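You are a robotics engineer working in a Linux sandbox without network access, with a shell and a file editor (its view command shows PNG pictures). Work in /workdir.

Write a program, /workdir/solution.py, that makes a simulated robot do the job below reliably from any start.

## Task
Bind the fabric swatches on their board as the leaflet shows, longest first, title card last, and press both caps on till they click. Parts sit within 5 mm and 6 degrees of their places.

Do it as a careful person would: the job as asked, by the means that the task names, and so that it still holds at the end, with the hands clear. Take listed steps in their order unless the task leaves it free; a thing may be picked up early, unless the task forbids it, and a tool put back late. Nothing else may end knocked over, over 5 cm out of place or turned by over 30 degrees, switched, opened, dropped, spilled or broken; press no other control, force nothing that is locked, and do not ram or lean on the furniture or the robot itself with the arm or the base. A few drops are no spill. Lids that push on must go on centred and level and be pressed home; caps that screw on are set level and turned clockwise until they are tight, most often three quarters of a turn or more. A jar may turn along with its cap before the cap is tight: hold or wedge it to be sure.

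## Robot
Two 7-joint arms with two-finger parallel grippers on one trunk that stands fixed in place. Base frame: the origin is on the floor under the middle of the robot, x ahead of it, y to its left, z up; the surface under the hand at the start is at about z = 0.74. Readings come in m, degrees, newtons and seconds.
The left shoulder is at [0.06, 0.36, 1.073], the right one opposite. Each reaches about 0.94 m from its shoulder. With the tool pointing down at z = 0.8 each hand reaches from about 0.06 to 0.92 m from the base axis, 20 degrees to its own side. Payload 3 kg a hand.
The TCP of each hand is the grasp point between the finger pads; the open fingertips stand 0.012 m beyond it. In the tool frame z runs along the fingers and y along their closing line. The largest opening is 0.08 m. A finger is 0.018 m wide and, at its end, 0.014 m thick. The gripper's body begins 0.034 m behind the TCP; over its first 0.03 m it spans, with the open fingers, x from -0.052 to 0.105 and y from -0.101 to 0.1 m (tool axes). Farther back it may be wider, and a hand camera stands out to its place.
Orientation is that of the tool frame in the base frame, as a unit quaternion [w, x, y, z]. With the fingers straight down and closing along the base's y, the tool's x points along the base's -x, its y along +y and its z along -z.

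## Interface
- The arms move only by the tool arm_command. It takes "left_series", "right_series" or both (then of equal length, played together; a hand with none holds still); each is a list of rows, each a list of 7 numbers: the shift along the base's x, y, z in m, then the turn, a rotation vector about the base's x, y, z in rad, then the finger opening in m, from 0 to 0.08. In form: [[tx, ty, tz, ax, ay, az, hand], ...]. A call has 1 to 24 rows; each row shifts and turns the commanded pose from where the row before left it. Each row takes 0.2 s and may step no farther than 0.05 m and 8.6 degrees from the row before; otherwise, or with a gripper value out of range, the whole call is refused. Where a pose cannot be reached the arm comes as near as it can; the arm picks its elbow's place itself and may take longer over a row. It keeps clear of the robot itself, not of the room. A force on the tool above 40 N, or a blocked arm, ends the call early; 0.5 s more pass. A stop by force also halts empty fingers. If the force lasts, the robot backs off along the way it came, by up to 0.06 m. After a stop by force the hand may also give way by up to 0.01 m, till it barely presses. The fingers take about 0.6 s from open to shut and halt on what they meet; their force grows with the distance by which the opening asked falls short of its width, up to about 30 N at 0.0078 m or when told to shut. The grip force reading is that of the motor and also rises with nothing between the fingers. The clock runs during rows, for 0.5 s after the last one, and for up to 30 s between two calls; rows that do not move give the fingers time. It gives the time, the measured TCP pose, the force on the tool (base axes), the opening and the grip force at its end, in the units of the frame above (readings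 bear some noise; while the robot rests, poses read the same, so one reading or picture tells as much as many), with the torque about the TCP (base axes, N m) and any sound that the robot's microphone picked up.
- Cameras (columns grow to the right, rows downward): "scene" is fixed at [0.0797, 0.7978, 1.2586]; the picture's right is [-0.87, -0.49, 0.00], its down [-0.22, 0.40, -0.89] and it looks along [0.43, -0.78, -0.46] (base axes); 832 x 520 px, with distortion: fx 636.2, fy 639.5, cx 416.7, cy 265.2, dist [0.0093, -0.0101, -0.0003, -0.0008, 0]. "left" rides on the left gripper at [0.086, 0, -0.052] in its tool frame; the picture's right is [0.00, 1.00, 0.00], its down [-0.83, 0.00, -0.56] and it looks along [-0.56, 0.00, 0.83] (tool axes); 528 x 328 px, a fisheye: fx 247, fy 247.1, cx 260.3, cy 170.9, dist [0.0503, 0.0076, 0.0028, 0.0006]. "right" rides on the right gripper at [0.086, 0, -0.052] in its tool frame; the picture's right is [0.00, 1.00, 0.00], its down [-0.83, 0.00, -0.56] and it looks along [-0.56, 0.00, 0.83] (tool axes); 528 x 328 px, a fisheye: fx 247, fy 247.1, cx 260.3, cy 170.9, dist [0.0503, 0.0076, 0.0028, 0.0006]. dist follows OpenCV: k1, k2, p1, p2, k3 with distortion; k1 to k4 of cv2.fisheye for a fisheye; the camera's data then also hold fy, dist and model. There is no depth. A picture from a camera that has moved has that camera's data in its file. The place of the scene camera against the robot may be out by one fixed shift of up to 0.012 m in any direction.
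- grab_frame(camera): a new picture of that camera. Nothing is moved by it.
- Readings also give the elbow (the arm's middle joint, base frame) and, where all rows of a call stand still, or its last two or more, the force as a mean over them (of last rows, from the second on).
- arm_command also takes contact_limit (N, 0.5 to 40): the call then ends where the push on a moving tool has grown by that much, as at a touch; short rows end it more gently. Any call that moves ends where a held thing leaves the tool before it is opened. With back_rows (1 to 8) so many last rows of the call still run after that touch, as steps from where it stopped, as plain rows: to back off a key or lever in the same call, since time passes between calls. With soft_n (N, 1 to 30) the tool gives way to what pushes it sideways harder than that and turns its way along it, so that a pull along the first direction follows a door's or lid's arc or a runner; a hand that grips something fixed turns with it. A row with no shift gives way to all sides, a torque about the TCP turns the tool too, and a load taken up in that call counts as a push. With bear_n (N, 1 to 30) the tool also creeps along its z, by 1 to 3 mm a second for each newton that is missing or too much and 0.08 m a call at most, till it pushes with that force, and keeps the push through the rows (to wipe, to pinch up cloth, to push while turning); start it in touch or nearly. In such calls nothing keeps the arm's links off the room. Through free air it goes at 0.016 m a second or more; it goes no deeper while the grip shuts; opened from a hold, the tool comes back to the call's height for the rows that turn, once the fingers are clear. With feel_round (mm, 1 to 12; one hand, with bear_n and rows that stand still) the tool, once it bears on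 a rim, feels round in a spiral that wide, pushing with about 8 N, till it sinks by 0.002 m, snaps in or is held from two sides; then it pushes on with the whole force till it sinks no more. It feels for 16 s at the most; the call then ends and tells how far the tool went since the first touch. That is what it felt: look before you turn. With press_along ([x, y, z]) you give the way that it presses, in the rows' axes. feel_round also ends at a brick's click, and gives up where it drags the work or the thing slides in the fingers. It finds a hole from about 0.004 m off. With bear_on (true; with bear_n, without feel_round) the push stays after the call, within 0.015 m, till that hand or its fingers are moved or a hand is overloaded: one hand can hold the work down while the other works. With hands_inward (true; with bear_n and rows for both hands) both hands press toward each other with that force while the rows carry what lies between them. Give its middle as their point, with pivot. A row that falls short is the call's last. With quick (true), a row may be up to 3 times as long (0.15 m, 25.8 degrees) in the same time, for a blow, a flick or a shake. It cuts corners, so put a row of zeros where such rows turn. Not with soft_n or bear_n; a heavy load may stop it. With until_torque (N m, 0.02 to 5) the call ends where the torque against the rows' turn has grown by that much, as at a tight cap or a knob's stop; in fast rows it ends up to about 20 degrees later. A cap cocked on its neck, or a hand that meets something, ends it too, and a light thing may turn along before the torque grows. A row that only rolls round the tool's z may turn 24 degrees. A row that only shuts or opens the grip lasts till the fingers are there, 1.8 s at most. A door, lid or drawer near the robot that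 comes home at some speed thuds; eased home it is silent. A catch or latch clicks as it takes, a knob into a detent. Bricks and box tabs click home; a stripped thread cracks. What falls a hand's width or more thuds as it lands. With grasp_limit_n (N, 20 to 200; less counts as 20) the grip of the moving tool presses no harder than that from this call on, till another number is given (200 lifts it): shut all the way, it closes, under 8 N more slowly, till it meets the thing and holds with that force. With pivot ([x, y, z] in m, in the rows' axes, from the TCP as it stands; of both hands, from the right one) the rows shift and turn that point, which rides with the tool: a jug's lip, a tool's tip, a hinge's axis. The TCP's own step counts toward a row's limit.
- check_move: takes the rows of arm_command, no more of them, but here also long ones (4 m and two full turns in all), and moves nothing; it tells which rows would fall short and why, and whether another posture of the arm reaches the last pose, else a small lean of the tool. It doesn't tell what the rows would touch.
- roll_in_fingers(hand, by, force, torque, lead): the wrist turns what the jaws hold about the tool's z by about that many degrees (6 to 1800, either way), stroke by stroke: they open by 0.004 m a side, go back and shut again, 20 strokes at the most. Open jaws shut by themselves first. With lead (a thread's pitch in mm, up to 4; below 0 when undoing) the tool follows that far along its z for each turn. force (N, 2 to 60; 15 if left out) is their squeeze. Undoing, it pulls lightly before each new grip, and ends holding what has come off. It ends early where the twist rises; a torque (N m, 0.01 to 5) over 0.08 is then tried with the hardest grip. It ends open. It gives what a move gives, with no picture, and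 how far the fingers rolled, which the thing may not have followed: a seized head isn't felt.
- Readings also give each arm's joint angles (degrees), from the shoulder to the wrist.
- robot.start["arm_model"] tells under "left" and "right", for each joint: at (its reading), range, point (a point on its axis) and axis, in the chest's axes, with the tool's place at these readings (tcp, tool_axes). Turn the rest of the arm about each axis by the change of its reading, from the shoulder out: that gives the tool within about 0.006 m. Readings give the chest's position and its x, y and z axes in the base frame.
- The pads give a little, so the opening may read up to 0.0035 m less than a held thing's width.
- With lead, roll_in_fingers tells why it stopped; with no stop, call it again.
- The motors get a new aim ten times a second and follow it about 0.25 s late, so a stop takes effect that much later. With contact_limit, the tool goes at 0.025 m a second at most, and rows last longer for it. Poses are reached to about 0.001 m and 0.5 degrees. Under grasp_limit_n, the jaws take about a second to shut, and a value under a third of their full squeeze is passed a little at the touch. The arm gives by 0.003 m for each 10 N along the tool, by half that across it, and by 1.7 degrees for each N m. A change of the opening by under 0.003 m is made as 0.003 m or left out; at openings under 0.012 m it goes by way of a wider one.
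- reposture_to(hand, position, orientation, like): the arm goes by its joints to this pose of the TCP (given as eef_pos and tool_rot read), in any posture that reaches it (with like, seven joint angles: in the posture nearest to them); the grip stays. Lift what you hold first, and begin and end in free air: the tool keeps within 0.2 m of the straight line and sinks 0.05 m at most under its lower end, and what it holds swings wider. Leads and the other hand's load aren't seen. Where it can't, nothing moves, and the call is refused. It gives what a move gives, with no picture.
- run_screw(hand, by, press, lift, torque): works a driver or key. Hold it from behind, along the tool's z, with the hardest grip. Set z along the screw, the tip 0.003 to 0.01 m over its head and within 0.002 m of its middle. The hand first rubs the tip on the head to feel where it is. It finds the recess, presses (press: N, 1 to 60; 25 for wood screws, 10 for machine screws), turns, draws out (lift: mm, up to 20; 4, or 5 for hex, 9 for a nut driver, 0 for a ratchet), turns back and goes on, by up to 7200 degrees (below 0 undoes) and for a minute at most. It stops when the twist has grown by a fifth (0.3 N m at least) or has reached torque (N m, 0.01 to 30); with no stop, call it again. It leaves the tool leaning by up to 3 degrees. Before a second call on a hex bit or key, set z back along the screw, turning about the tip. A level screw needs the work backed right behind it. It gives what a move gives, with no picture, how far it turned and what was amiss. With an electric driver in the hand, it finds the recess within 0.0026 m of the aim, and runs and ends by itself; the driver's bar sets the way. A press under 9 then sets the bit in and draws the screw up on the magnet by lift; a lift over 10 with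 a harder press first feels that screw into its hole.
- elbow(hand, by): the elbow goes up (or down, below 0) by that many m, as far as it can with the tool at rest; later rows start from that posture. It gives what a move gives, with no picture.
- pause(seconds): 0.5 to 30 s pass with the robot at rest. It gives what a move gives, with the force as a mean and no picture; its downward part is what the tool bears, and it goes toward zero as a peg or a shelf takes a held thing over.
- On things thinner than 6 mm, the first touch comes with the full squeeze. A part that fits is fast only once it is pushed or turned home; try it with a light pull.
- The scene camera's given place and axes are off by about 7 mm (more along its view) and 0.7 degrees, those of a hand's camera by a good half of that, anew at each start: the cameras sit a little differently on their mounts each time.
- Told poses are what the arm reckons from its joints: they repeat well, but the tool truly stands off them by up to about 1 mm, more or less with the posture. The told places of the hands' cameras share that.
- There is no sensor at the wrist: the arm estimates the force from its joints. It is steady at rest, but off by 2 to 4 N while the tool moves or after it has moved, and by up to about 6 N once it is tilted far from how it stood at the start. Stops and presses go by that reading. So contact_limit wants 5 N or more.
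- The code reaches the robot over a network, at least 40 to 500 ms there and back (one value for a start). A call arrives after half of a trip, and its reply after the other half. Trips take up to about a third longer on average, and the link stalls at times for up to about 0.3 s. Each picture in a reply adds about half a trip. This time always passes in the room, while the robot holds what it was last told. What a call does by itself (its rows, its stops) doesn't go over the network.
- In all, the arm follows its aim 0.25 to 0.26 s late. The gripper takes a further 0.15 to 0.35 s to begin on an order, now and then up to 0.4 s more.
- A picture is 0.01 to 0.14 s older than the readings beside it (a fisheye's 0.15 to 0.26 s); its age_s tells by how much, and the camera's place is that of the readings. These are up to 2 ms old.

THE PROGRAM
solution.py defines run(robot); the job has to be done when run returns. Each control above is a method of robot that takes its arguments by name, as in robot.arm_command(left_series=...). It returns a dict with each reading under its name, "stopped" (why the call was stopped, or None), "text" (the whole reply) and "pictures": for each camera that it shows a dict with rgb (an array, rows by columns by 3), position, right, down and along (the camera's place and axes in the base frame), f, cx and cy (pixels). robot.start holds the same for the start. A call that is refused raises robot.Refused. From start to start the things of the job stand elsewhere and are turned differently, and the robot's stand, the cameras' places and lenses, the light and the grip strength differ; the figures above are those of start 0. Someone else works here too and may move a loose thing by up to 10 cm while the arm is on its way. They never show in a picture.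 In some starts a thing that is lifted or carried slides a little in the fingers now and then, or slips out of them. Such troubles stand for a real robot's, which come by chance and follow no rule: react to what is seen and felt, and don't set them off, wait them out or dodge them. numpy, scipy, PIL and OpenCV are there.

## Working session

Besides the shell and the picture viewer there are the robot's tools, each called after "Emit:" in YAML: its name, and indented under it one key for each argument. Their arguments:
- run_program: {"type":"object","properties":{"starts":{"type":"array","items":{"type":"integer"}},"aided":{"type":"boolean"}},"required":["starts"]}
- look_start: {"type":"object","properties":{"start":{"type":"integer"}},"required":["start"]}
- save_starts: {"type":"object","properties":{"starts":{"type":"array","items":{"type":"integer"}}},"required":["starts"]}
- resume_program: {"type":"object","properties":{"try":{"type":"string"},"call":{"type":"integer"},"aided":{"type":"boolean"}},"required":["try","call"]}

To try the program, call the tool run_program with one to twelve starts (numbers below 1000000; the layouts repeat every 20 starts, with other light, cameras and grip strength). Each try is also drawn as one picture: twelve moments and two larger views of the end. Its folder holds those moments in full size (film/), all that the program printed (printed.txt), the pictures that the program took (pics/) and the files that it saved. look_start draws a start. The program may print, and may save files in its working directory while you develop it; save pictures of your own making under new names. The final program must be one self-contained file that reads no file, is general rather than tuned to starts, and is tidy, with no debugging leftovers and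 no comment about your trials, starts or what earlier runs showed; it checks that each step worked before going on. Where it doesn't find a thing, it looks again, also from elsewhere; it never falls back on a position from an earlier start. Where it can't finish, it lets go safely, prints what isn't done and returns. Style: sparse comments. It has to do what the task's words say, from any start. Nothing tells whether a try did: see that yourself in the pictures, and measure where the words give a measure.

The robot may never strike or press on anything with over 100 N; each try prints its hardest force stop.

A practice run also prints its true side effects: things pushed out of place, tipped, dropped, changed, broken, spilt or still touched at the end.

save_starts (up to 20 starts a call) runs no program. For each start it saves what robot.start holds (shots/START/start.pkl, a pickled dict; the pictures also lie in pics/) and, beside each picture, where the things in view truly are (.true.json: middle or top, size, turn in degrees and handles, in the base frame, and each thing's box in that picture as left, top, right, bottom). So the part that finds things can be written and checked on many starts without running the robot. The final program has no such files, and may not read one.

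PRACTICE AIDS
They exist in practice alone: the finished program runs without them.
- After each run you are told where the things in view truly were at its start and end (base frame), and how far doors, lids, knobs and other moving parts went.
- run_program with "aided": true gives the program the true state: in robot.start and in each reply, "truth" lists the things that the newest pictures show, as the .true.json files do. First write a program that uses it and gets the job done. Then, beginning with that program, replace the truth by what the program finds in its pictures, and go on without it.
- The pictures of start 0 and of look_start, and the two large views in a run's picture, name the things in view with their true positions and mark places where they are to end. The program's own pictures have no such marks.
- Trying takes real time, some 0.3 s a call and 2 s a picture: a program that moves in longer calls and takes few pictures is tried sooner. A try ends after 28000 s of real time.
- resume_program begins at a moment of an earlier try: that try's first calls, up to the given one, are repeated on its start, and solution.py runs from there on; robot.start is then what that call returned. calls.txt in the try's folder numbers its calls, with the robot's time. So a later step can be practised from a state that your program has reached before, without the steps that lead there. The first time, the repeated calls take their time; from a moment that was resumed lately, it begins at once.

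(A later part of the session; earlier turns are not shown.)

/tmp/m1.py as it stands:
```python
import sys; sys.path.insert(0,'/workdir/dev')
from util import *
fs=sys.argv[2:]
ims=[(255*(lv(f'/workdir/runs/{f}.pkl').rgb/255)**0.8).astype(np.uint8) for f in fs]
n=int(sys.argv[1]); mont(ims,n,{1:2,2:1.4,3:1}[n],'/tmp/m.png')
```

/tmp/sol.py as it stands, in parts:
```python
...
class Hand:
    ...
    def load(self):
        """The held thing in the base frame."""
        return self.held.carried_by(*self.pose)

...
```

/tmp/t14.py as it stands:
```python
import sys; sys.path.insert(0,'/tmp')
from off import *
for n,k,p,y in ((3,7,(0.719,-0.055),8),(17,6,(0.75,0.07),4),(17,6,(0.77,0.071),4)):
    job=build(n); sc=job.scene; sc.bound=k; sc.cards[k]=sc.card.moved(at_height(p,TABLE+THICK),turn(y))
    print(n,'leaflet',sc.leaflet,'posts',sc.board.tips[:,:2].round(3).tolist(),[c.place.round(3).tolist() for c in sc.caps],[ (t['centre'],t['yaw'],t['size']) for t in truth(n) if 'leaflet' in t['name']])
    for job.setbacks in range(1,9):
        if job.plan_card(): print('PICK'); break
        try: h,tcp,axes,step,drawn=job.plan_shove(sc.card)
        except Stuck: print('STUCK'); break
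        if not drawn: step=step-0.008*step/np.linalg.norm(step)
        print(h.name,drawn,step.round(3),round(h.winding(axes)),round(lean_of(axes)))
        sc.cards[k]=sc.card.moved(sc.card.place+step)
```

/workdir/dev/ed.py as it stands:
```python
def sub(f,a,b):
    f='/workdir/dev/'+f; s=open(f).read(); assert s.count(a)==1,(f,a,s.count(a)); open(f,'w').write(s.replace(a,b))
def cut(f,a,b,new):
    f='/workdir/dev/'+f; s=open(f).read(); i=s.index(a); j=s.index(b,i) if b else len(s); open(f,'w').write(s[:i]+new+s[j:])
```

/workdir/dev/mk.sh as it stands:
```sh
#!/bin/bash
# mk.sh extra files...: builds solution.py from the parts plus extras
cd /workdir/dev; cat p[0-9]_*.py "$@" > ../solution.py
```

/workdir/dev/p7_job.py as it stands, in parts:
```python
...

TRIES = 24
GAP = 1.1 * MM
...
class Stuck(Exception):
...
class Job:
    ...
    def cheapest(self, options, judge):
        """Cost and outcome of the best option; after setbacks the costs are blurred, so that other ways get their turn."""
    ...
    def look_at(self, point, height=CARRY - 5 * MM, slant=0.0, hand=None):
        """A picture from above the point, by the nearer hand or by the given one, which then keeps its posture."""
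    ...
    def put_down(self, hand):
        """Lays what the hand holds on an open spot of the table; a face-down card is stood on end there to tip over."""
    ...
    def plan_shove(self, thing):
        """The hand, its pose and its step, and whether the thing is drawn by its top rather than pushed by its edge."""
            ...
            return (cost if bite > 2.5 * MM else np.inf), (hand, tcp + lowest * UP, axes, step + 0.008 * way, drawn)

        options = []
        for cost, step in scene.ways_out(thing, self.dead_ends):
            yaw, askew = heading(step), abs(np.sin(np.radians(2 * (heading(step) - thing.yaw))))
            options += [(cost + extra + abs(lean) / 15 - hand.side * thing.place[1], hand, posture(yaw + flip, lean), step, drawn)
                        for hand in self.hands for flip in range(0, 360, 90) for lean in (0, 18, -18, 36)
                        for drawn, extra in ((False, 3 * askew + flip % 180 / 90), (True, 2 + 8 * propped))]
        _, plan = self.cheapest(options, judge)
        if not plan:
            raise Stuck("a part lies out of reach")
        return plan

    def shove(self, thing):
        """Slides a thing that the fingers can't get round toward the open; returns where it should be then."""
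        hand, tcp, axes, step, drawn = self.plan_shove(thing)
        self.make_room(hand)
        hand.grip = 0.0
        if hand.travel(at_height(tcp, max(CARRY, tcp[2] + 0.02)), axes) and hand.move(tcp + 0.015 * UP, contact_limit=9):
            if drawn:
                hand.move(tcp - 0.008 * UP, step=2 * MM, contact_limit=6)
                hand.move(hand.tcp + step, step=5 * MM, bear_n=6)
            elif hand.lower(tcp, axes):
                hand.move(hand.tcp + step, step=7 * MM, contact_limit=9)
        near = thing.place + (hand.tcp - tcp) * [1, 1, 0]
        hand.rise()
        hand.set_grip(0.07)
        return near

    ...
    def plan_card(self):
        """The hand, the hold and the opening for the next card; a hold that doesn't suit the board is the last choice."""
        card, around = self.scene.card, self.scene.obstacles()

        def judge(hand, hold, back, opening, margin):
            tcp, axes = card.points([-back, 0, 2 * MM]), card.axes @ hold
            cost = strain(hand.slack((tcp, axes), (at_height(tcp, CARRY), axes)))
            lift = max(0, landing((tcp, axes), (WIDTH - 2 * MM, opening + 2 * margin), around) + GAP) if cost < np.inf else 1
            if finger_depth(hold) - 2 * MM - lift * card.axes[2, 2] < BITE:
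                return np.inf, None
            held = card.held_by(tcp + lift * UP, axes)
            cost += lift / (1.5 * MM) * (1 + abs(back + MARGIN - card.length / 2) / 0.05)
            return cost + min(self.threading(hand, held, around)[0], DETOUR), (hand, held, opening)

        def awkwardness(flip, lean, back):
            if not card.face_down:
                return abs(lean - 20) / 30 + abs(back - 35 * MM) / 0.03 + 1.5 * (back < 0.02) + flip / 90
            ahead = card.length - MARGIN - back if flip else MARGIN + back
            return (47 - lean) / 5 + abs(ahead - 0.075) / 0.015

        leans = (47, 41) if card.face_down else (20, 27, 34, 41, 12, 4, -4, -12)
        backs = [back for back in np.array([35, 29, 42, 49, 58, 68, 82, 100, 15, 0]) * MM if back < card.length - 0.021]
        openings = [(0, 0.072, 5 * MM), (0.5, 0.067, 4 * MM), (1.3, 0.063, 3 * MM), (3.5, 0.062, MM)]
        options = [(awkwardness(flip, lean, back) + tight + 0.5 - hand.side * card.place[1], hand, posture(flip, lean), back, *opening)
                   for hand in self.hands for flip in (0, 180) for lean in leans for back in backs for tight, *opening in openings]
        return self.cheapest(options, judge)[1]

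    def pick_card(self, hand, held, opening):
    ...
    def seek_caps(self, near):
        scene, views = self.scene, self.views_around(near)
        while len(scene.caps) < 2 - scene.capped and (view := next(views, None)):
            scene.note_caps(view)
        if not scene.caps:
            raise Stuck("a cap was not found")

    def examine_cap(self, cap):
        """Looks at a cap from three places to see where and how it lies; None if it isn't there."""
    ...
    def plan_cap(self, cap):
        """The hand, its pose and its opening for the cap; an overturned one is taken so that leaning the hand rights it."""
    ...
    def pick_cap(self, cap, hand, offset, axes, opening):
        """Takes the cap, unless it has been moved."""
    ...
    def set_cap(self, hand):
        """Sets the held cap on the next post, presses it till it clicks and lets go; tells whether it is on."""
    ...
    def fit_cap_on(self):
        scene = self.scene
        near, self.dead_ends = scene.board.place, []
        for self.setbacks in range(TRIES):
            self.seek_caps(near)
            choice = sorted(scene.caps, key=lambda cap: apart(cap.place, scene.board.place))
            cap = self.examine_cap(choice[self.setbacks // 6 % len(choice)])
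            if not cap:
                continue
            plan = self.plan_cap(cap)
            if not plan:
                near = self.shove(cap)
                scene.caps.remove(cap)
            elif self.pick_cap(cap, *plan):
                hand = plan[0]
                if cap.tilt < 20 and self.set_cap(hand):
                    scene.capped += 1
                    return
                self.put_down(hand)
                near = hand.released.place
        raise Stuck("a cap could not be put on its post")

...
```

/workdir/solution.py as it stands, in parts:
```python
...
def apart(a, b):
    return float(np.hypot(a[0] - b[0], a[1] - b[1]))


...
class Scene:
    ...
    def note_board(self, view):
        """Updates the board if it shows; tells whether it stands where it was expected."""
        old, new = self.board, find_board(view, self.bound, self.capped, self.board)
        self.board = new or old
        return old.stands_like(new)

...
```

```bash
cd /workdir; awk '/EXAMINE_CAP at \[352.0, -29.2, 749.3\]/{f=1} f{print; n++} n>34{exit}' runs/023_start0/log.txt | cut -c1-200; echo ....; awk '/EXAMINE_CAP at \[528.2, -43.3/{f=1} f{print; n++} n>36{exit}' runs/023_start0/log.txt | cut -c1-200; echo ....;  awk '/EXAMINE_CAP at \[835.4, -106.4, 749.6/{f=1} f{print; n++} n>22{exit}' runs/023_start9/log.txt | cut -c1-200
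```

```text
EXAMINE_CAP at [352.0, -29.2, 749.3] dome -120/90 sup 0.79 | err [-0.0, -1.2, 1.3] true tilt 90 yaw -26
PLAN_CAP right hd -120 lean 5 op 0.034 off [0.0, 0.0, 6.3]
  play r 29  -> [0.3769, 0.0141, 0.8393] hd -120 ln 5 F [-2.3, -0.4, 0.7] op 0.0339 t 825.8   
  look v141.pkl
  play r 3  -> [0.3511, -0.0289, 0.8396] hd -120 ln 5 F [-0.2, -1.0, 0.9] op 0.0339 t 827.2   
  play r 3 {'contact_limit': 9} -> [0.3518, -0.0292, 0.7806] hd -120 ln 5 F [-0.9, -1.7, 0.2] op 0.0339 t 830.3   
  look v142.pkl
  play r 7 {'contact_limit': 9} -> [0.351, -0.0291, 0.7665] hd -120 ln 5 F [-1.2, -0.6, 3.0] op 0.0339 t 832.0 STOP the force on the tool changed by as much as w  
  play r 4  -> [0.3508, -0.0294, 0.8398] hd -120 ln 5 F [-0.7, -0.4, 0.4] op 0.0339 t 833.5   
PICK_CAP False
  play r 27  -> [0.3122, -0.0602, 0.8351] hd 38 ln 4 F [-1.6, 0.2, 1.0] op 0.0339 t 840.1   
  look v143.pkl
  play r 7  -> [0.3613, -0.0927, 0.8344] hd 38 ln 4 F [-1.3, -1.2, 0.9] op 0.0339 t 842.3   
  look v144.pkl
  play r 9  -> [0.2928, -0.0053, 0.8353] hd 38 ln 4 F [-1.2, -1.5, 0.2] op 0.0339 t 844.9   
  look v145.pkl
EXAMINE_CAP at [352.2, -29.3, 749.2] dome -110/90 sup 0.79 | err [0.2, -1.3, 1.2] true tilt 90 yaw -26
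PLAN_CAP left hd 70 lean 18 op 0.034 off [0.0, 0.0, 7.8]
  play r 21  -> [0.5805, -0.4413, 0.9193] hd -35 ln 4 F [-1.8, 0.4, 1.1] op 0.0339 t 850.3   
  play l 19  -> [0.3375, -0.069, 0.8404] hd 70 ln 18 F [2.1, 1.2, 1.2] op 0.0338 t 854.7   
  look v146.pkl
  play l 3  -> [0.3532, -0.0281, 0.8406] hd 70 ln 18 F [3.1, -0.6, 0.0] op 0.0338 t 856.1   
  play l 3 {'contact_limit': 9} -> [0.3529, -0.0291, 0.7817] hd 70 ln 18 F [2.5, 0.9, -0.2] op 0.0338 t 859.3   
  look v147.pkl
  play l 7 {'contact_limit': 9} -> [0.3537, -0.0292, 0.7714] hd 70 ln 18 F [3.1, 1.1, 1.6] op 0.0338 t 860.9 STOP the force on the tool changed by as much as w  
  play l 3  -> [0.3537, -0.0286, 0.8396] hd 70 ln 18 F [3.7, 0.1, 0.5] op 0.0338 t 862.2   
PICK_CAP False
  play l 21  -> [0.579, 0.4399, 0.9208] hd 35 ln 5 F [3.5, -0.7, -0.1] op 0.0338 t 867.0   
  play r 17  -> [0.3114, -0.0611, 0.835] hd 39 ln 4 F [-1.5, -0.6, 1.7] op 0.0339 t 871.1   
  look v148.pkl
  play r 7  -> [0.3621, -0.0928, 0.835] hd 39 ln 4 F [-1.5, -0.9, 1.8] op 0.0339 t 873.2   
  look v149.pkl
  play r 9  -> [0.2929, -0.0062, 0.8344] hd 39 ln 4 F [-0.7, -1.3, 0.6] op 0.0339 t 875.8   
  look v150.pkl
EXAMINE_CAP at [352.1, -29.2, 749.4] dome -120/90 sup 0.80 | err [0.1, -1.2, 1.4] true tilt 90 yaw -26
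....
EXAMINE_CAP at [528.2, -43.3, 748.7] dome -180/0 sup 0.89 | err [-0.8, -1.3, 0.7] true tilt 0 yaw -97
PLAN_CAP right hd 10 lean 5 op 0.034 off [0.0, 0.0, 6.3]
  play r 9  -> [0.4766, -0.0522, 0.8403] hd 10 ln 5 F [-1.2, -0.8, 0.1] op 0.0339 t 966.3   
  look v169.pkl
  play r 3  -> [0.5287, -0.0439, 0.8394] hd 10 ln 5 F [-0.7, 0.9, 0.9] op 0.0339 t 967.6   
  play r 3 {'contact_limit': 9} -> [0.528, -0.0433, 0.7804] hd 10 ln 5 F [-1.1, -0.5, 2.3] op 0.0339 t 970.8   
  look v170.pkl
  play r 7 {'contact_limit': 9} -> [0.5288, -0.0433, 0.7647] hd 10 ln 5 F [-0.3, -1.8, 1.8] op 0.0341 t 972.7 STOP the force on the tool changed by as much as w  
  play r 4  -> [0.5277, -0.0431, 0.84] hd 10 ln 5 F [-1.2, -0.4, 0.3] op 0.0339 t 974.1   
PICK_CAP False
  play r 7  -> [0.4715, -0.069, 0.835] hd 24 ln 12 F [0.3, -0.9, 0.4] op 0.0339 t 976.1   
  look v171.pkl
  play r 7  -> [0.5117, -0.1097, 0.8344] hd 24 ln 12 F [-1.1, -0.8, -0.5] op 0.0339 t 978.3   
  look v172.pkl
  play r 9  -> [0.4668, -0.0097, 0.8359] hd 24 ln 12 F [-0.6, -0.4, 0.5] op 0.0339 t 980.9   
  look v173.pkl
EXAMINE_CAP at [528.3, -43.3, 748.4] dome -180/0 sup 0.86 | err [-0.7, -1.3, 0.4] true tilt 0 yaw -97
PLAN_CAP right hd -20 lean 5 op 0.034 off [0.0, 0.0, 6.3]
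  play r 13  -> [0.4794, -0.0257, 0.8395] hd -20 ln 5 F [0.2, 0.5, 0.6] op 0.0339 t 985.0   
  look v174.pkl
  play r 3  -> [0.5278, -0.043, 0.8392] hd -20 ln 5 F [0.3, 0.2, 0.9] op 0.0339 t 986.3   
  play r 3 {'contact_limit': 9} -> [0.528, -0.043, 0.78] hd -20 ln 5 F [-0.6, -1.0, 1.1] op 0.0339 t 989.5   
  look v175.pkl
  play r 7 {'contact_limit': 9} -> [0.5276, -0.0424, 0.7642] hd -20 ln 5 F [0.4, -0.9, 1.5] op 0.0339 t 991.3 STOP the force on the tool changed by as much as w  
  play r 4  -> [0.5273, -0.0438, 0.8402] hd -20 ln 5 F [-0.1, -1.1, -0.2] op 0.0339 t 992.7   
PICK_CAP False
  play r 11  -> [0.4717, -0.068, 0.8355] hd 24 ln 12 F [0.0, -1.1, 1.4] op 0.0339 t 995.5   
  look v176.pkl
  play r 7  -> [0.5106, -0.1109, 0.8343] hd 24 ln 12 F [-0.8, -0.8, 0.8] op 0.0339 t 997.7   
  look v177.pkl
  play r 9  -> [0.4661, -0.0112, 0.8351] hd 24 ln 12 F [-0.1, -0.3, 0.9] op 0.0339 t 1000.2   
  look v178.pkl
EXAMINE_CAP at [528.4, -43.2, 748.6] dome -180/0 sup 0.84 | err [-0.6, -1.2, 0.6] true tilt 0 yaw -97
PLAN_CAP right hd 10 lean 5 op 0.034 off [0.0, 0.0, 6.3]
  play r 9  -> [0.4776, -0.0521, 0.8406] hd 10 ln 5 F [-0.4, -0.1, 0.8] op 0.0339 t 1003.6   
  look v179.pkl
  play r 3  -> [0.5276, -0.0433, 0.8401] hd 10 ln 5 F [-0.7, 0.7, 0.7] op 0.0339 t 1005.0   
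....
EXAMINE_CAP at [835.4, -106.4, 749.6] dome 80/90 sup 0.83 | err [0.4, -0.4, 1.6] true tilt 90 yaw -7
PLAN_CAP right hd -190 lean -26 op 0.034 off [0.0, 0.0, 8.3]
  play r 33  -> [0.8469, -0.1068, 0.8406] hd -189 ln -26 F [1.8, 0.8, 2.3] op 0.034 t 733.5   
  look v132.pkl
  play r 2  -> [0.8351, -0.1066, 0.8396] hd -190 ln -26 F [3.1, 2.3, 3.0] op 0.034 t 734.9   
  play r 3 {'contact_limit': 9} -> [0.8346, -0.106, 0.7832] hd -190 ln -26 F [2.8, 0.6, 1.6] op 0.034 t 738.1   
  look v133.pkl
  play r 7 {'contact_limit': 9} -> [0.8362, -0.106, 0.7648] hd -190 ln -26 F [1.8, 1.8, 2.9] op 0.034 t 740.7 STOP the force on the tool changed by as much as w  
  play r 4  -> [0.8354, -0.1065, 0.8399] hd -190 ln -26 F [2.8, 1.3, 2.5] op 0.034 t 742.2   
PICK_CAP False
  play r 33  -> [0.7744, -0.1154, 0.8349] hd 8 ln 20 F [2.3, 1.9, 1.7] op 0.034 t 750.2   
  look v134.pkl
  play r 7  -> [0.7993, -0.1674, 0.8349] hd 8 ln 20 F [2.8, 1.0, 1.4] op 0.034 t 752.7   
  look v135.pkl
  play r 9  -> [0.7845, -0.0577, 0.8354] hd 8 ln 20 F [1.9, 1.7, 2.1] op 0.034 t 755.5   
  look v136.pkl
EXAMINE_CAP at [835.4, -106.4, 749.2] dome 80/90 sup 0.86 | err [0.4, -0.4, 1.2] true tilt 90 yaw -7
PLAN_CAP right hd -190 lean -26 op 0.034 off [0.0, 0.0, 8.3]
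  play r 33  -> [0.8442, -0.1085, 0.8404] hd -190 ln -26 F [2.7, 2.1, 1.5] op 0.034 t 764.4   
  look v137.pkl
  play r 2  -> [0.8347, -0.1068, 0.8396] hd -190 ln -26 F [3.2, 3.0, 1.3] op 0.034 t 765.8   
  play r 3 {'contact_limit': 9} -> [0.8351, -0.1067, 0.7828] hd -190 ln -26 F [2.0, 2.3, 1.3] op 0.034 t 769.0   
  look v138.pkl
```

```bash
cd /workdir; python /tmp/m1.py 2 023_start9/v133 023_start9/v134 023_start0/v170 023_start0/v142 2>&1 | tail -3; python - <<'E'
import pickle
for f in ('023_start9/v133','023_start9/v134','023_start0/v120','023_start0/v170','023_start0/v142'):
    print(f,[(t['name'],t['centre'],t.get('yaw'),t.get('tilt')) for t in pickle.load(open(f'/workdir/runs/{f}.pkl','rb'))['truth'] if 'swatch'!=t['name'][-6:] and 'centre' in t])
E
grep -n "board (" runs/023_start0/log.txt | tail -32 | head -12
```

```text
023_start9/v133 [('swatch board', [0.718, 0.018, 0.771], -91.0, 0), ('title card', [0.767, 0.019, 0.789], -91.0, 0), ('brass cap', [0.835, -0.106, 0.748], -7.0, 90), ('brass cap', [0.542, -0.152, 0.748], 167.0, 0), ('swatch leaflet', [0.946, 0.011, 0.873], -92.0, 0), ('card rest', [0.671, -0.215, 0.745], -90.0, 0), ('card rest', [0.685, 0.285, 0.745], -74.0, 0)]
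023_start9/v134 [('swatch board', [0.718, 0.018, 0.771], -91.0, 0), ('title card', [0.767, 0.019, 0.789], -91.0, 0), ('brass cap', [0.835, -0.106, 0.748], -7.0, 90), ('brass cap', [0.542, -0.152, 0.748], 167.0, 0), ('card rest', [0.671, -0.215, 0.745], -90.0, 0), ('swatch leaflet', [0.946, 0.012, 0.873], -92.0, 0), ('card rest', [0.685, 0.285, 0.745], -74.0, 0)]
023_start0/v120 [('swatch board', [0.465, -0.126, 0.771], 93.0, 0), ('title card', [0.511, -0.189, 0.759], 147.0, 23), ('brass cap', [0.696, 0.055, 0.748], -76.0, 0), ('brass cap', [0.69, 0.004, 0.748], -61.0, 0), ('card rest', [0.677, -0.22, 0.745], -84.0, 0), ('card rest', [0.528, 0.259, 0.745], -72.0, 0)]
023_start0/v170 [('swatch board', [0.461, -0.095, 0.771], 77.0, 0), ('title card', [0.413, -0.085, 0.789], 74.0, 0), ('brass cap', [0.529, -0.042, 0.748], -97.0, 0), ('brass cap', [0.352, -0.028, 0.748], -26.0, 90), ('card rest', [0.677, -0.22, 0.745], -84.0, 0), ('card rest', [0.528, 0.259, 0.745], -72.0, 0), ('swatch leaflet', [0.869, 0.092, 0.873], -91.0, 0)]
023_start0/v142 [('swatch board', [0.455, -0.092, 0.771], 77.0, 0), ('title card', [0.408, -0.08, 0.789], 78.0, 0), ('brass cap', [0.696, 0.055, 0.748], -76.0, 0), ('brass cap', [0.352, -0.028, 0.748], -26.0, 90), ('card rest', [0.528, 0.259, 0.745], -72.0, 0), ('card rest', [0.677, -0.22, 0.745], -84.0, 0)]
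287:  board ([395.6, -129.8, 802.0], -177.5, 32.5, 0.0)
307:  board ([396.3, -129.9, 802.0], -177.4, 32.5, 0.8)
324:  board ([397.7, -129.5, 802.0], 178.9, 33.1, 0.8)
344:  board ([396.8, -130.1, 802.0], -177.1, 32.0, 0.8)
349:  board ([398.2, -130.1, 802.0], -177.4, 33.2, 0.8)
364:  board ([397.0, -130.1, 802.0], -177.4, 32.2, 0.8)
385:  board ([396.0, -131.2, 802.0], -177.4, 32.2, 0.8)
387:  board ([396.0, -131.2, 802.0], -177.5, 32.1, 0.8)
405:  board ([396.0, -129.5, 802.0], -177.6, 32.6, 0.7)
427:  board ([396.5, -129.8, 802.0], -177.5, 32.4, 0.8)
446:  board ([397.6, -130.3, 802.0], -177.1, 31.9, 0.7)
448:  board ([397.5, -130.5, 802.0], -177.7, 32.3, 0.8)
```

View /tmp/m.png

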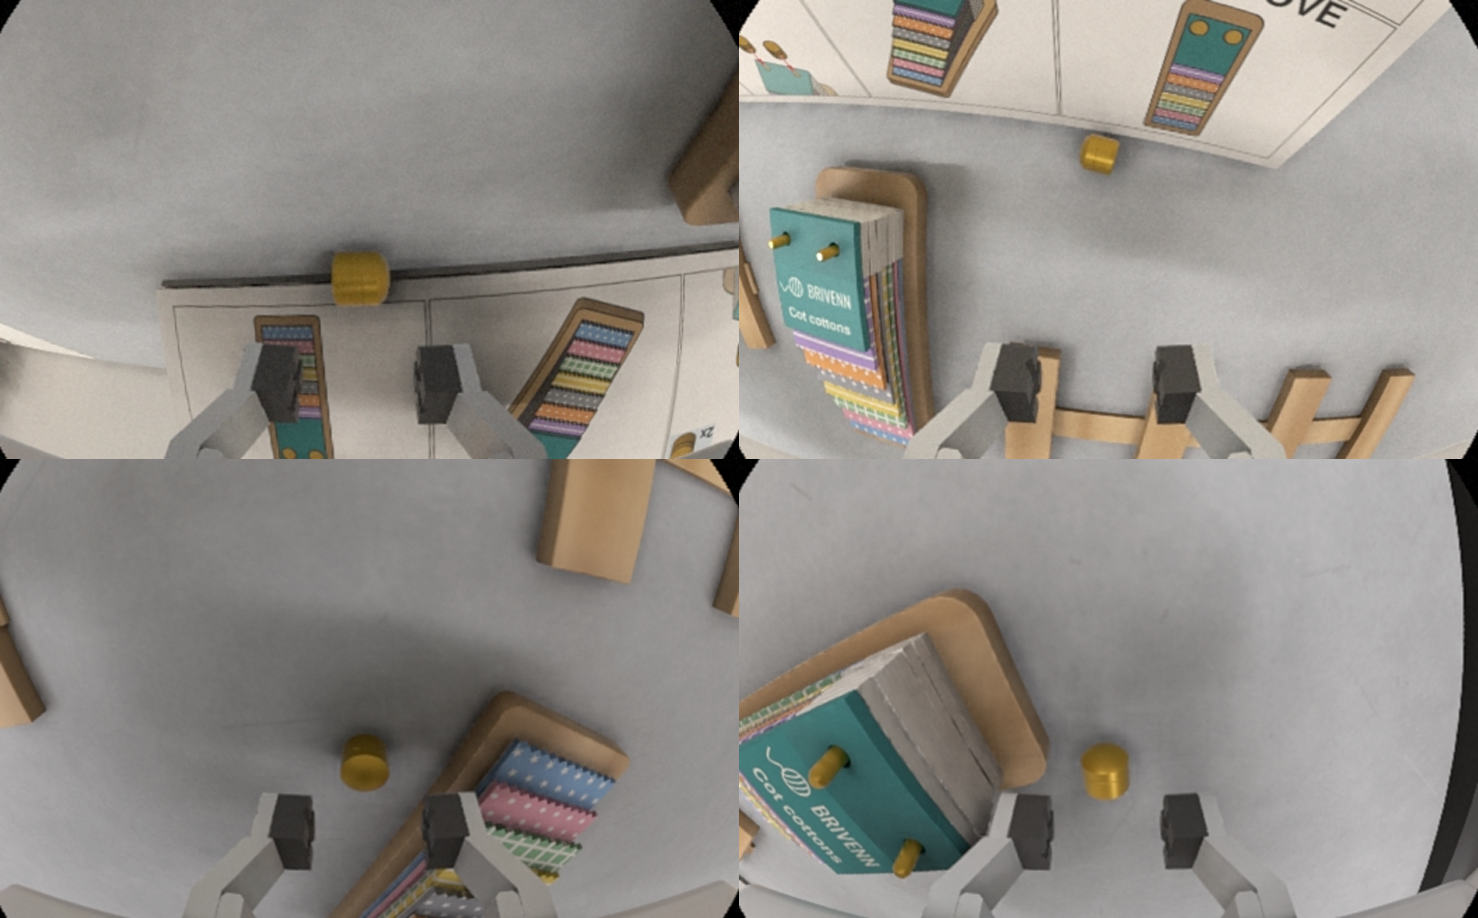

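```bash
cd /workdir; awk '/EXAMINE_CAP at \[539.3, -2.6/{f=1} f{print; n++} n>100{exit}' runs/023_start0/log.txt | cut -c1-190
```

```text
EXAMINE_CAP at [539.3, -2.6, 748.0] dome -180/0 sup 0.86 | err [-0.7, -1.6, -0.0] true tilt 0 yaw 52
PLAN_CAP left hd -10 lean 5 op 0.034 off [0.0, 0.0, 6.3]
  play r 19  -> [0.5802, -0.4407, 0.9204] hd -35 ln 5 F [-0.8, -0.5, 0.8] op 0.0256 t 1441.5   
  play l 17  -> [0.488, 0.0062, 0.8404] hd -10 ln 5 F [2.2, -0.9, 0.6] op 0.0339 t 1445.5   
  look v262.pkl
  play l 3  -> [0.5414, -0.0016, 0.8403] hd -10 ln 5 F [3.3, 1.3, 0.0] op 0.0339 t 1446.9   
  play l 3 {'contact_limit': 9} -> [0.5405, -0.0016, 0.7795] hd -10 ln 5 F [2.6, 0.5, 0.0] op 0.0339 t 1450.1   
  look v263.pkl
  play l 7 {'contact_limit': 9} -> [0.5412, -0.0025, 0.7541] hd -10 ln 5 F [1.6, 0.7, -0.5] op 0.0339 t 1453.0   
  play l 4 {'grasp_limit_n': 25} -> [0.5415, -0.0022, 0.7542] hd -10 ln 5 F [3.2, -0.1, -1.3] op 0.0158 t 1455.0   
  look v264.pkl
  play l 4  -> [0.541, -0.0017, 0.8403] hd -10 ln 5 F [3.0, -0.3, -0.8] op 0.0158 t 1456.6   
PICK_CAP True
  play l 11  -> [0.3303, -0.0622, 0.8352] hd -51 ln 5 F [3.5, 0.4, 0.7] op 0.0158 t 1459.4   
  look v265.pkl
REGARD_CAP [-0.6, -0.3, -5.8]
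  board ([394.9, -80.2, 802.0], 162.0, 32.0, 0.8)
  play l 4  -> [0.4012, -0.065, 0.8215] hd -51 ln 5 F [3.9, 1.5, -0.5] op 0.0158 t 1461.1   
  play l 1  -> [0.4001, -0.0656, 0.8191] hd -51 ln 5 F [3.1, 1.2, -0.4] op 0.0158 t 1461.9   
  play l 1  -> [0.4001, -0.0656, 0.8182] hd -51 ln 5 F [2.9, 1.0, 0.1] op 0.0158 t 1462.8   
  play l 1  -> [0.4004, -0.0656, 0.8193] hd -51 ln 5 F [3.0, 0.4, 0.5] op 0.0158 t 1463.6   
  play l 1  -> [0.4004, -0.0655, 0.8191] hd -51 ln 5 F [3.1, 0.4, 0.6] op 0.0158 t 1464.4   
  look v266.pkl
REGARD_CAP [-0.6, -0.3, -5.8]
  play l 5 {'contact_limit': 7} -> [0.4011, -0.0653, 0.8168] hd -51 ln 5 F [2.2, 2.0, 0.9] op 0.0158 t 1465.9 STOP the force on the tool changed by as much as w  
  play l 7  -> [0.3335, -0.0522, 0.8349] hd -61 ln 5 F [3.3, -0.6, -0.2] op 0.0158 t 1467.9   
  look v267.pkl
REGARD_CAP [-0.6, -0.2, -5.8]
  board ([395.3, -80.8, 802.0], 164.0, 32.0, 0.8)
  play l 4  -> [0.4016, -0.0681, 0.8209] hd -61 ln 5 F [2.1, 0.2, 0.1] op 0.0158 t 1469.6   
  play l 1  -> [0.4005, -0.0672, 0.8196] hd -61 ln 5 F [3.3, 0.5, -0.9] op 0.0158 t 1470.4   
  play l 1  -> [0.4022, -0.0675, 0.8186] hd -61 ln 5 F [3.7, 0.8, -0.1] op 0.0158 t 1471.2   
  play l 1  -> [0.4011, -0.0681, 0.8185] hd -61 ln 5 F [3.3, 1.4, 1.1] op 0.0158 t 1472.0   
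  play l 1  -> [0.4012, -0.0681, 0.8185] hd -61 ln 5 F [3.4, 1.4, 1.1] op 0.0158 t 1472.8   
  play l 1  -> [0.4011, -0.0673, 0.8197] hd -61 ln 5 F [2.9, 1.2, 0.2] op 0.0158 t 1473.6   
  play l 1  -> [0.4013, -0.0677, 0.8189] hd -61 ln 5 F [2.8, 0.5, 0.3] op 0.0158 t 1474.4   
  look v268.pkl
REGARD_CAP [-0.6, -0.3, -5.8]
  play l 5 {'contact_limit': 7} -> [0.4014, -0.0682, 0.8157] hd -61 ln 5 F [3.2, 0.4, 1.6] op 0.0158 t 1476.0 STOP the force on the tool changed by as much as w  
  play l 21  -> [0.3904, -0.146, 0.8348] hd 48 ln 5 F [3.3, -0.3, 1.3] op 0.0158 t 1480.8   
  look v269.pkl
REGARD_CAP [-2.1, -1.0, -5.8]
  board ([395.7, -79.7, 802.0], 166.0, 32.0, 0.5)
  play l 4  -> [0.3988, -0.0633, 0.8223] hd 49 ln 5 F [2.0, 1.5, 0.3] op 0.0158 t 1482.5   
  play l 1  -> [0.3986, -0.0634, 0.8184] hd 49 ln 5 F [2.6, 1.6, -0.1] op 0.0158 t 1483.3   
  look v270.pkl
REGARD_CAP [-2.1, -1.0, -5.8]
  play l 5 {'contact_limit': 7} -> [0.3985, -0.0637, 0.8157] hd 49 ln 5 F [3.4, 0.3, 0.6] op 0.0158 t 1484.7 STOP the force on the tool changed by as much as w  
  play l 21  -> [0.3314, -0.0638, 0.8349] hd -51 ln 5 F [2.9, 0.6, -0.4] op 0.0158 t 1489.5   
  look v271.pkl
REGARD_CAP [-2.1, -0.5, -7.7]
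  board ([394.6, -80.4, 802.0], 162.0, 32.0, 0.8)
  play l 4  -> [0.4033, -0.0657, 0.8237] hd -51 ln 5 F [2.7, 0.4, -0.1] op 0.0158 t 1491.1   
  play l 1  -> [0.4037, -0.066, 0.8201] hd -51 ln 5 F [4.1, 0.2, 0.7] op 0.0158 t 1491.9   
  play l 1  -> [0.4026, -0.0663, 0.8211] hd -51 ln 5 F [3.3, 0.6, -0.3] op 0.0158 t 1492.8   
  play l 1  -> [0.4027, -0.0663, 0.8211] hd -51 ln 5 F [3.4, 0.6, -0.3] op 0.0158 t 1493.6   
  play l 1  -> [0.4036, -0.0665, 0.82] hd -51 ln 5 F [3.8, 1.1, -0.9] op 0.0158 t 1494.4   
  play l 1  -> [0.4035, -0.0666, 0.8208] hd -51 ln 5 F [3.2, 1.2, -0.9] op 0.0158 t 1495.2   
  play l 1  -> [0.403, -0.0659, 0.8207] hd -51 ln 5 F [4.3, -0.1, 0.1] op 0.0158 t 1496.0   
  play l 1  -> [0.403, -0.0659, 0.8206] hd -51 ln 5 F [4.3, 0.0, 0.1] op 0.0158 t 1496.8   
  play l 1  -> [0.403, -0.0659, 0.8207] hd -51 ln 5 F [4.3, 0.0, 0.2] op 0.0158 t 1497.6   
  look v272.pkl
REGARD_CAP [-2.1, -0.5, -7.7]
  play l 5 {'contact_limit': 7} -> [0.4028, -0.066, 0.8175] hd -51 ln 5 F [2.7, 1.0, -1.0] op 0.0158 t 1499.1 STOP the force on the tool changed by as much as w  
  play l 17  -> [0.3579, -0.1364, 0.8345] hd 18 ln 5 F [4.0, 1.4, -0.1] op 0.0158 t 1503.2   
  look v273.pkl
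REGARD_CAP [-2.2, -0.5, -7.6]
  board ([393.8, -79.1, 802.0], 160.0, 32.0, 0.0)
  play l 4  -> [0.4011, -0.0644, 0.8241] hd 19 ln 5 F [3.0, 0.4, -0.5] op 0.0158 t 1504.8   
  play l 1  -> [0.4003, -0.0647, 0.8207] hd 19 ln 5 F [2.8, 0.5, 0.4] op 0.0158 t 1505.6   
  play l 1  -> [0.4003, -0.0647, 0.8209] hd 19 ln 5 F [2.9, 0.5, 0.5] op 0.0158 t 1506.5   
  play l 1  -> [0.4007, -0.0659, 0.8209] hd 19 ln 5 F [2.0, 1.4, 0.4] op 0.0158 t 1507.3   
  play l 1  -> [0.4013, -0.0642, 0.8205] hd 19 ln 5 F [2.7, 1.2, 0.9] op 0.0158 t 1508.1   
  play l 1  -> [0.4001, -0.0649, 0.8207] hd 19 ln 5 F [3.0, 1.4, 1.1] op 0.0158 t 1508.9   
  play l 1  -> [0.4002, -0.0649, 0.8208] hd 19 ln 5 F [3.1, 1.5, 1.1] op 0.0158 t 1509.7   
  play l 1  -> [0.4018, -0.0653, 0.8205] hd 19 ln 5 F [2.6, 1.7, 0.3] op 0.0158 t 1510.7   
  play l 1  -> [0.4011, -0.0641, 0.8205] hd 19 ln 5 F [3.6, -0.4, 0.2] op 0.0158 t 1511.5   
  look v274.pkl
REGARD_CAP [-3.0, -1.5, -7.7]
  play l 2  -> [0.4013, -0.0643, 0.8236] hd 19 ln 5 F [2.5, -0.2, -0.4] op 0.0158 t 1512.7   
  play l 1  -> [0.4007, -0.0633, 0.8204] hd 19 ln 5 F [1.3, 0.1, 0.0] op 0.0158 t 1513.5   
  play l 1  -> [0.4012, -0.0642, 0.8204] hd 19 ln 5 F [0.9, 0.1, -0.4] op 0.0158 t 1514.3   
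  play l 1  -> [0.4011, -0.0642, 0.8204] hd 19 ln 5 F [0.9, 0.1, -0.4] op 0.0158 t 1515.1   
  play l 1  -> [0.4014, -0.0632, 0.8209] hd 19 ln 5 F [2.4, -0.8, 0.0] op 0.0158 t 1516.0   
  play l 1  -> [0.4014, -0.0632, 0.8209] hd 19 ln 5 F [2.2, -0.3, 0.2] op 0.0158 t 1516.8   
  play l 1  -> [0.4014, -0.0632, 0.8209] hd 19 ln 5 F [2.2, -0.3, 0.2] op 0.0158 t 1517.5   
  play l 1  -> [0.4014, -0.0632, 0.8209] hd 19 ln 5 F [2.2, -0.4, 0.2] op 0.0158 t 1518.4   
  play l 1  -> [0.4012, -0.0648, 0.8207] hd 19 ln 5 F [1.5, 0.1, 0.5] op 0.0158 t 1519.2   
  look v275.pkl
REGARD_CAP [-3.0, -1.5, -7.6]
  play l 17  -> [0.333, -0.0507, 0.8345] hd -61 ln 5 F [3.6, -0.1, -0.6] op 0.0158 t 1523.4   
  look v276.pkl
REGARD_CAP [-2.1, -0.3, -7.6]
  board ([395.2, -80.6, 802.0], 164.0, 32.0, 0.8)
  play l 3  -> [0.3986, -0.0666, 0.8236] hd -61 ln 6 F [3.4, 0.3, -0.2] op 0.0158 t 1524.8   
  play l 1  -> [0.399, -0.067, 0.8208] hd -61 ln 5 F [3.1, -0.3, 0.1] op 0.0158 t 1525.6   
  look v277.pkl
REGARD_CAP [-2.1, -0.3, -7.6]
  play l 5 {'contact_limit': 7} -> [0.3989, -0.0673, 0.8157] hd -61 ln 5 F [4.0, -0.3, 0.2] op 0.0158 t 1527.4 STOP the force on the tool changed by as much as w  
  play l 17  -> [0.3578, -0.1362, 0.8347] hd 19 ln 5 F [3.3, 0.1, 1.2] op 0.0158 t 1531.5   
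  look v278.pkl
```

```bash
cd /workdir; for r in 015 016 017 018 019 020 022; do python dev/rep.py $r | grep -v END | cut -c1-200; done; grep -l feel_round runs/*/calls.txt | head; grep -l feel_round -r keep dev | head
```

```text
015_start0 Done: all cards are bound and both caps clicked. seekB=1
015_start2 Done: all cards are bound and both caps clicked. 
015_start3 Done: all cards are bound and both caps clicked. 
015_start4 Done: all cards are bound and both caps clicked. seekC=11 pickF=10 slip=1
015_start5 Done: all cards are bound and both caps clicked. seekB=1
015_start6 Done: all cards are bound and both caps clicked. seekB=4
015_start7 Done: all cards are bound and both caps clicked. seekB=6
015_start8 Done: all cards are bound and both caps clicked. 
016_start1 Not done: a cap is out of reach; 8 cards and 1 caps are on. seekB=9 slip=1 setF=1
016_start9 Not done: a cap is out of reach; 8 cards and 0 caps are on. oor=2
016_start10 Done: all cards are bound and both caps clicked. slip=2 seekC=2 oor=2 seekB=1
016_start11 Done: all cards are bound and both caps clicked. slip=1 seekC=1
016_start12 Not done: card 3 could not be put on the posts; 2 cards and 0 caps are on. seekC=12 pickF=12
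016_start13 Done: all cards are bound and both caps clicked. 40N=1
016_start14 Done: all cards are bound and both caps clicked. 
016_start15 Not done: card 3 is out of reach; 2 cards and 0 caps are on. seekC=2 pickF=1 slip=1
016_start16 Not done: a cap would not go on its post; 8 cards and 0 caps are on. seekB=12
016_start17 Done: all cards are bound and both caps clicked. 
016_start18 Done: all cards are bound and both caps clicked. 
016_start19 Done: all cards are bound and both caps clicked. 
017_start1 Done: all cards are bound and both caps are on. slip=1
017_start9 Done: all cards are bound and both caps are on. seekB=1 oor=6 str=5 capmiss=1
017_start12 Done: all cards are bound and both caps are on. slip=1 seekC=3 seekB=13 held=2 put=2 oor=10 capF=5 str=5 capmiss=1
017_start15 Done: all cards are bound and both caps are on. seekB=2 homeF=1 capmiss=1
017_start16 Done: all cards are bound and both caps are on. 
017_start19 Done: all cards are bound and both caps are on. put=1 seekB=1 seekC=1 touch7=1 pickF=2
018_start0 Traceback (most recent call last): /   File "<frozen runpy>", line 203, in _run_module_as_main /   File "<froz inj=1 TRACE=1
018_start2 Traceback (most recent call last): /   File "<frozen runpy>", line 203, in _run_module_as_main /   File "<froz inj=1 TRACE=1
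018_start5 Done: all cards are bound and both caps are on. touch7=1 slip=1 homeF=11 seekC=5 inj=7 str=7 seekB=3 setF=3 put=1
018_start7 Traceback (most recent call last): /   File "<frozen runpy>", line 203, in _run_module_as_main /   File "<froz inj=1 TRACE=1
019_start0 Not done: card 3 could not be put on the posts; 2 of 8 cards and 0 of 2 caps are on. inj=1 homeF=22 seekC=22 pickF=19 40N=1 touch9=12
019_start2 Done: all cards are bound and both caps are on. inj=7 homeF=7 seekC=5 setF=3 capF=1
019_start7 Not done: card 3 could not be put on the posts; 2 of 8 cards and 0 of 2 caps are on. inj=2 homeF=28 seekC=24 pickF=21 touch9=13
019_start12 Done: all cards are bound and both caps are on. inj=7 homeF=10 seekC=7 slip=1 held=1 put=1 setF=3 capF=1
020_start0 {'stopped': None, 'text': 'left hand would fall short: row 9, 10 (row 9: joint 7 at its end (1 is at the shoul 
022_start0 Not done: card 5 could not be put on the posts; 4 of 8 cards and 0 of 2 caps are on. slip=3 homeF=34 seekC=31 inj=4 put=3 str=3 oor=2 held=1 pickF=1 shove=23 touch9=15
022_start7 Done: all cards are bound and both caps are on. inj=11 homeF=15 seekC=9 put=2 str=1 oor=1 pickF=3 held=1 slip=1 setF=3
022_start23 Done: all cards are bound and both caps are on. inj=5 homeF=7 seekC=3 pickF=2 setF=2 shove=5 put=5 str=1 capF=6
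022_start34 Done: all cards are bound and both caps are on. inj=8 homeF=23 seekC=16 put=7 pickF=6 held=3 shove=4 str=2 touch7=1 setF=1 slip=1 capmiss=2
```

```bash
cd /workdir/dev; python - <<'E'
from ed import *
sub('p7_job.py','''        _, plan = self.cheapest(options, judge)
        if not plan:
            raise Stuck("a part lies out of reach")
        return plan
''','''        return self.cheapest(options, judge)[1]
''')
sub('p7_job.py','''        hand, tcp, axes, step, drawn = self.plan_shove(thing)
''','''        plan = self.plan_shove(thing)
        if not plan:
            return thing.place
        hand, tcp, axes, step, drawn = plan
''')
cut('p7_job.py','''        near, self.dead_ends = scene.board.place, []''','''        raise Stuck("a cap could not be put on its post")''','''        near, misses, self.dead_ends = scene.board.place, 0, []
        for self.setbacks in range(TRIES):
            if self.setbacks:
                scene.note_board(self.look_at(scene.board.place, 0.86))
            self.seek_caps(near)
            choice = sorted(scene.caps, key=lambda cap: apart(cap.place, scene.board.place))
            cap = self.examine_cap(choice[self.setbacks // 8 % len(choice)])
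            if not cap:
                continue
            plan = self.plan_cap(cap) if misses < 3 else None
            misses += 1
            if not plan:
                near, misses = self.shove(cap), 0
                scene.caps.remove(cap)
            elif self.pick_cap(cap, *plan):
                hand, misses = plan[0], 0
                if cap.tilt < 20 and self.set_cap(hand):
                    scene.capped += 1
                    return
                self.put_down(hand)
                near = hand.released.place
''')
sub('p7_job.py','TRIES = 24','TRIES = 32')
E
sed -i 's/        try: h,tcp,axes,step,drawn=job.plan_shove(sc.card)/        try: h,tcp,axes,step,drawn=job.plan_shove(sc.card)/; s/except Stuck:/except TypeError:/' /tmp/t13.py /tmp/t14.py
./mk.sh dbg.py; python -c "import ast;ast.parse(open('/workdir/solution.py').read())"; sed -n '/def plan_shove/,/# -----.* cards/p' p7_job.py
```

```text
    def plan_shove(self, thing):
        """The hand, its pose and its step, and whether the thing is drawn by its top rather than pushed by its edge."""
        scene, skin = self.scene, thing.skin()
        around, fixed = scene.obstacles(but=[thing]), scene.obstacles(but=scene.caps)
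        self.dead_ends.append(skin.mean(0))
        low_side = 0.4 * skin.mean(0) + 0.6 * skin[skin[:, 2] < skin[:, 2].min() + 2 * MM].mean(0)
        propped = thing.corners()[:, 2].min() > TABLE + 3 * MM

        def judge(hand, axes, step, drawn):
            way = step / np.linalg.norm(step)
            rim = skin[skin @ way < (skin @ way).min() + 3 * MM]
            tcp = low_side if drawn else rim.mean(0) - (0.017 + 0.005 * abs(way @ axes[:, 1])) * way
            cost = strain(hand.slack(*[(at_height(tcp + share * step, z), axes) for share in (0, 1) for z in (ON_REST, CARRY)]))
            if cost == np.inf:
                return cost, None
            lowest = GAP + max(landing((tcp + share * step, axes), (0, 0.008), fixed if share else around)
                               for share in np.linspace(0, 1, 7))
            if drawn:
                lift = landing((tcp, axes), (0, 0), skin)
                return (cost if lift > lowest else np.inf), (hand, tcp + lift * UP, axes, step, drawn)
            bite = np.percentile(rim[:, 2], 60) - (tcp[2] + lowest - finger_depth(axes))
            return (cost if bite > 2.5 * MM else np.inf), (hand, tcp + lowest * UP, axes, step + 0.008 * way, drawn)

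        options = []
        for cost, step in scene.ways_out(thing, self.dead_ends):
            yaw, askew = heading(step), abs(np.sin(np.radians(2 * (heading(step) - thing.yaw))))
            options += [(cost + extra + abs(lean) / 15 - hand.side * thing.place[1], hand, posture(yaw + flip, lean), step, drawn)
                        for hand in self.hands for flip in range(0, 360, 90) for lean in (0, 18, -18, 36)
                        for drawn, extra in ((False, 3 * askew + flip % 180 / 90), (True, 2 + 8 * propped))]
        return self.cheapest(options, judge)[1]

    def shove(self, thing):
        """Slides a thing that the fingers can't get round toward the open; returns where it should be then."""
        plan = self.plan_shove(thing)
        if not plan:
            return thing.place
        hand, tcp, axes, step, drawn = plan
        self.make_room(hand)
        hand.grip = 0.0
        if hand.travel(at_height(tcp, max(CARRY, tcp[2] + 0.02)), axes) and hand.move(tcp + 0.015 * UP, contact_limit=9):
            if drawn:
                hand.move(tcp - 0.008 * UP, step=2 * MM, contact_limit=6)
                hand.move(hand.tcp + step, step=5 * MM, bear_n=6)
            elif hand.lower(tcp, axes):
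                hand.move(hand.tcp + step, step=7 * MM, contact_limit=9)
        near = thing.place + (hand.tcp - tcp) * [1, 1, 0]
        hand.rise()
        hand.set_grip(0.07)
        return near

    # ------------------------------------------------------------ cards
```

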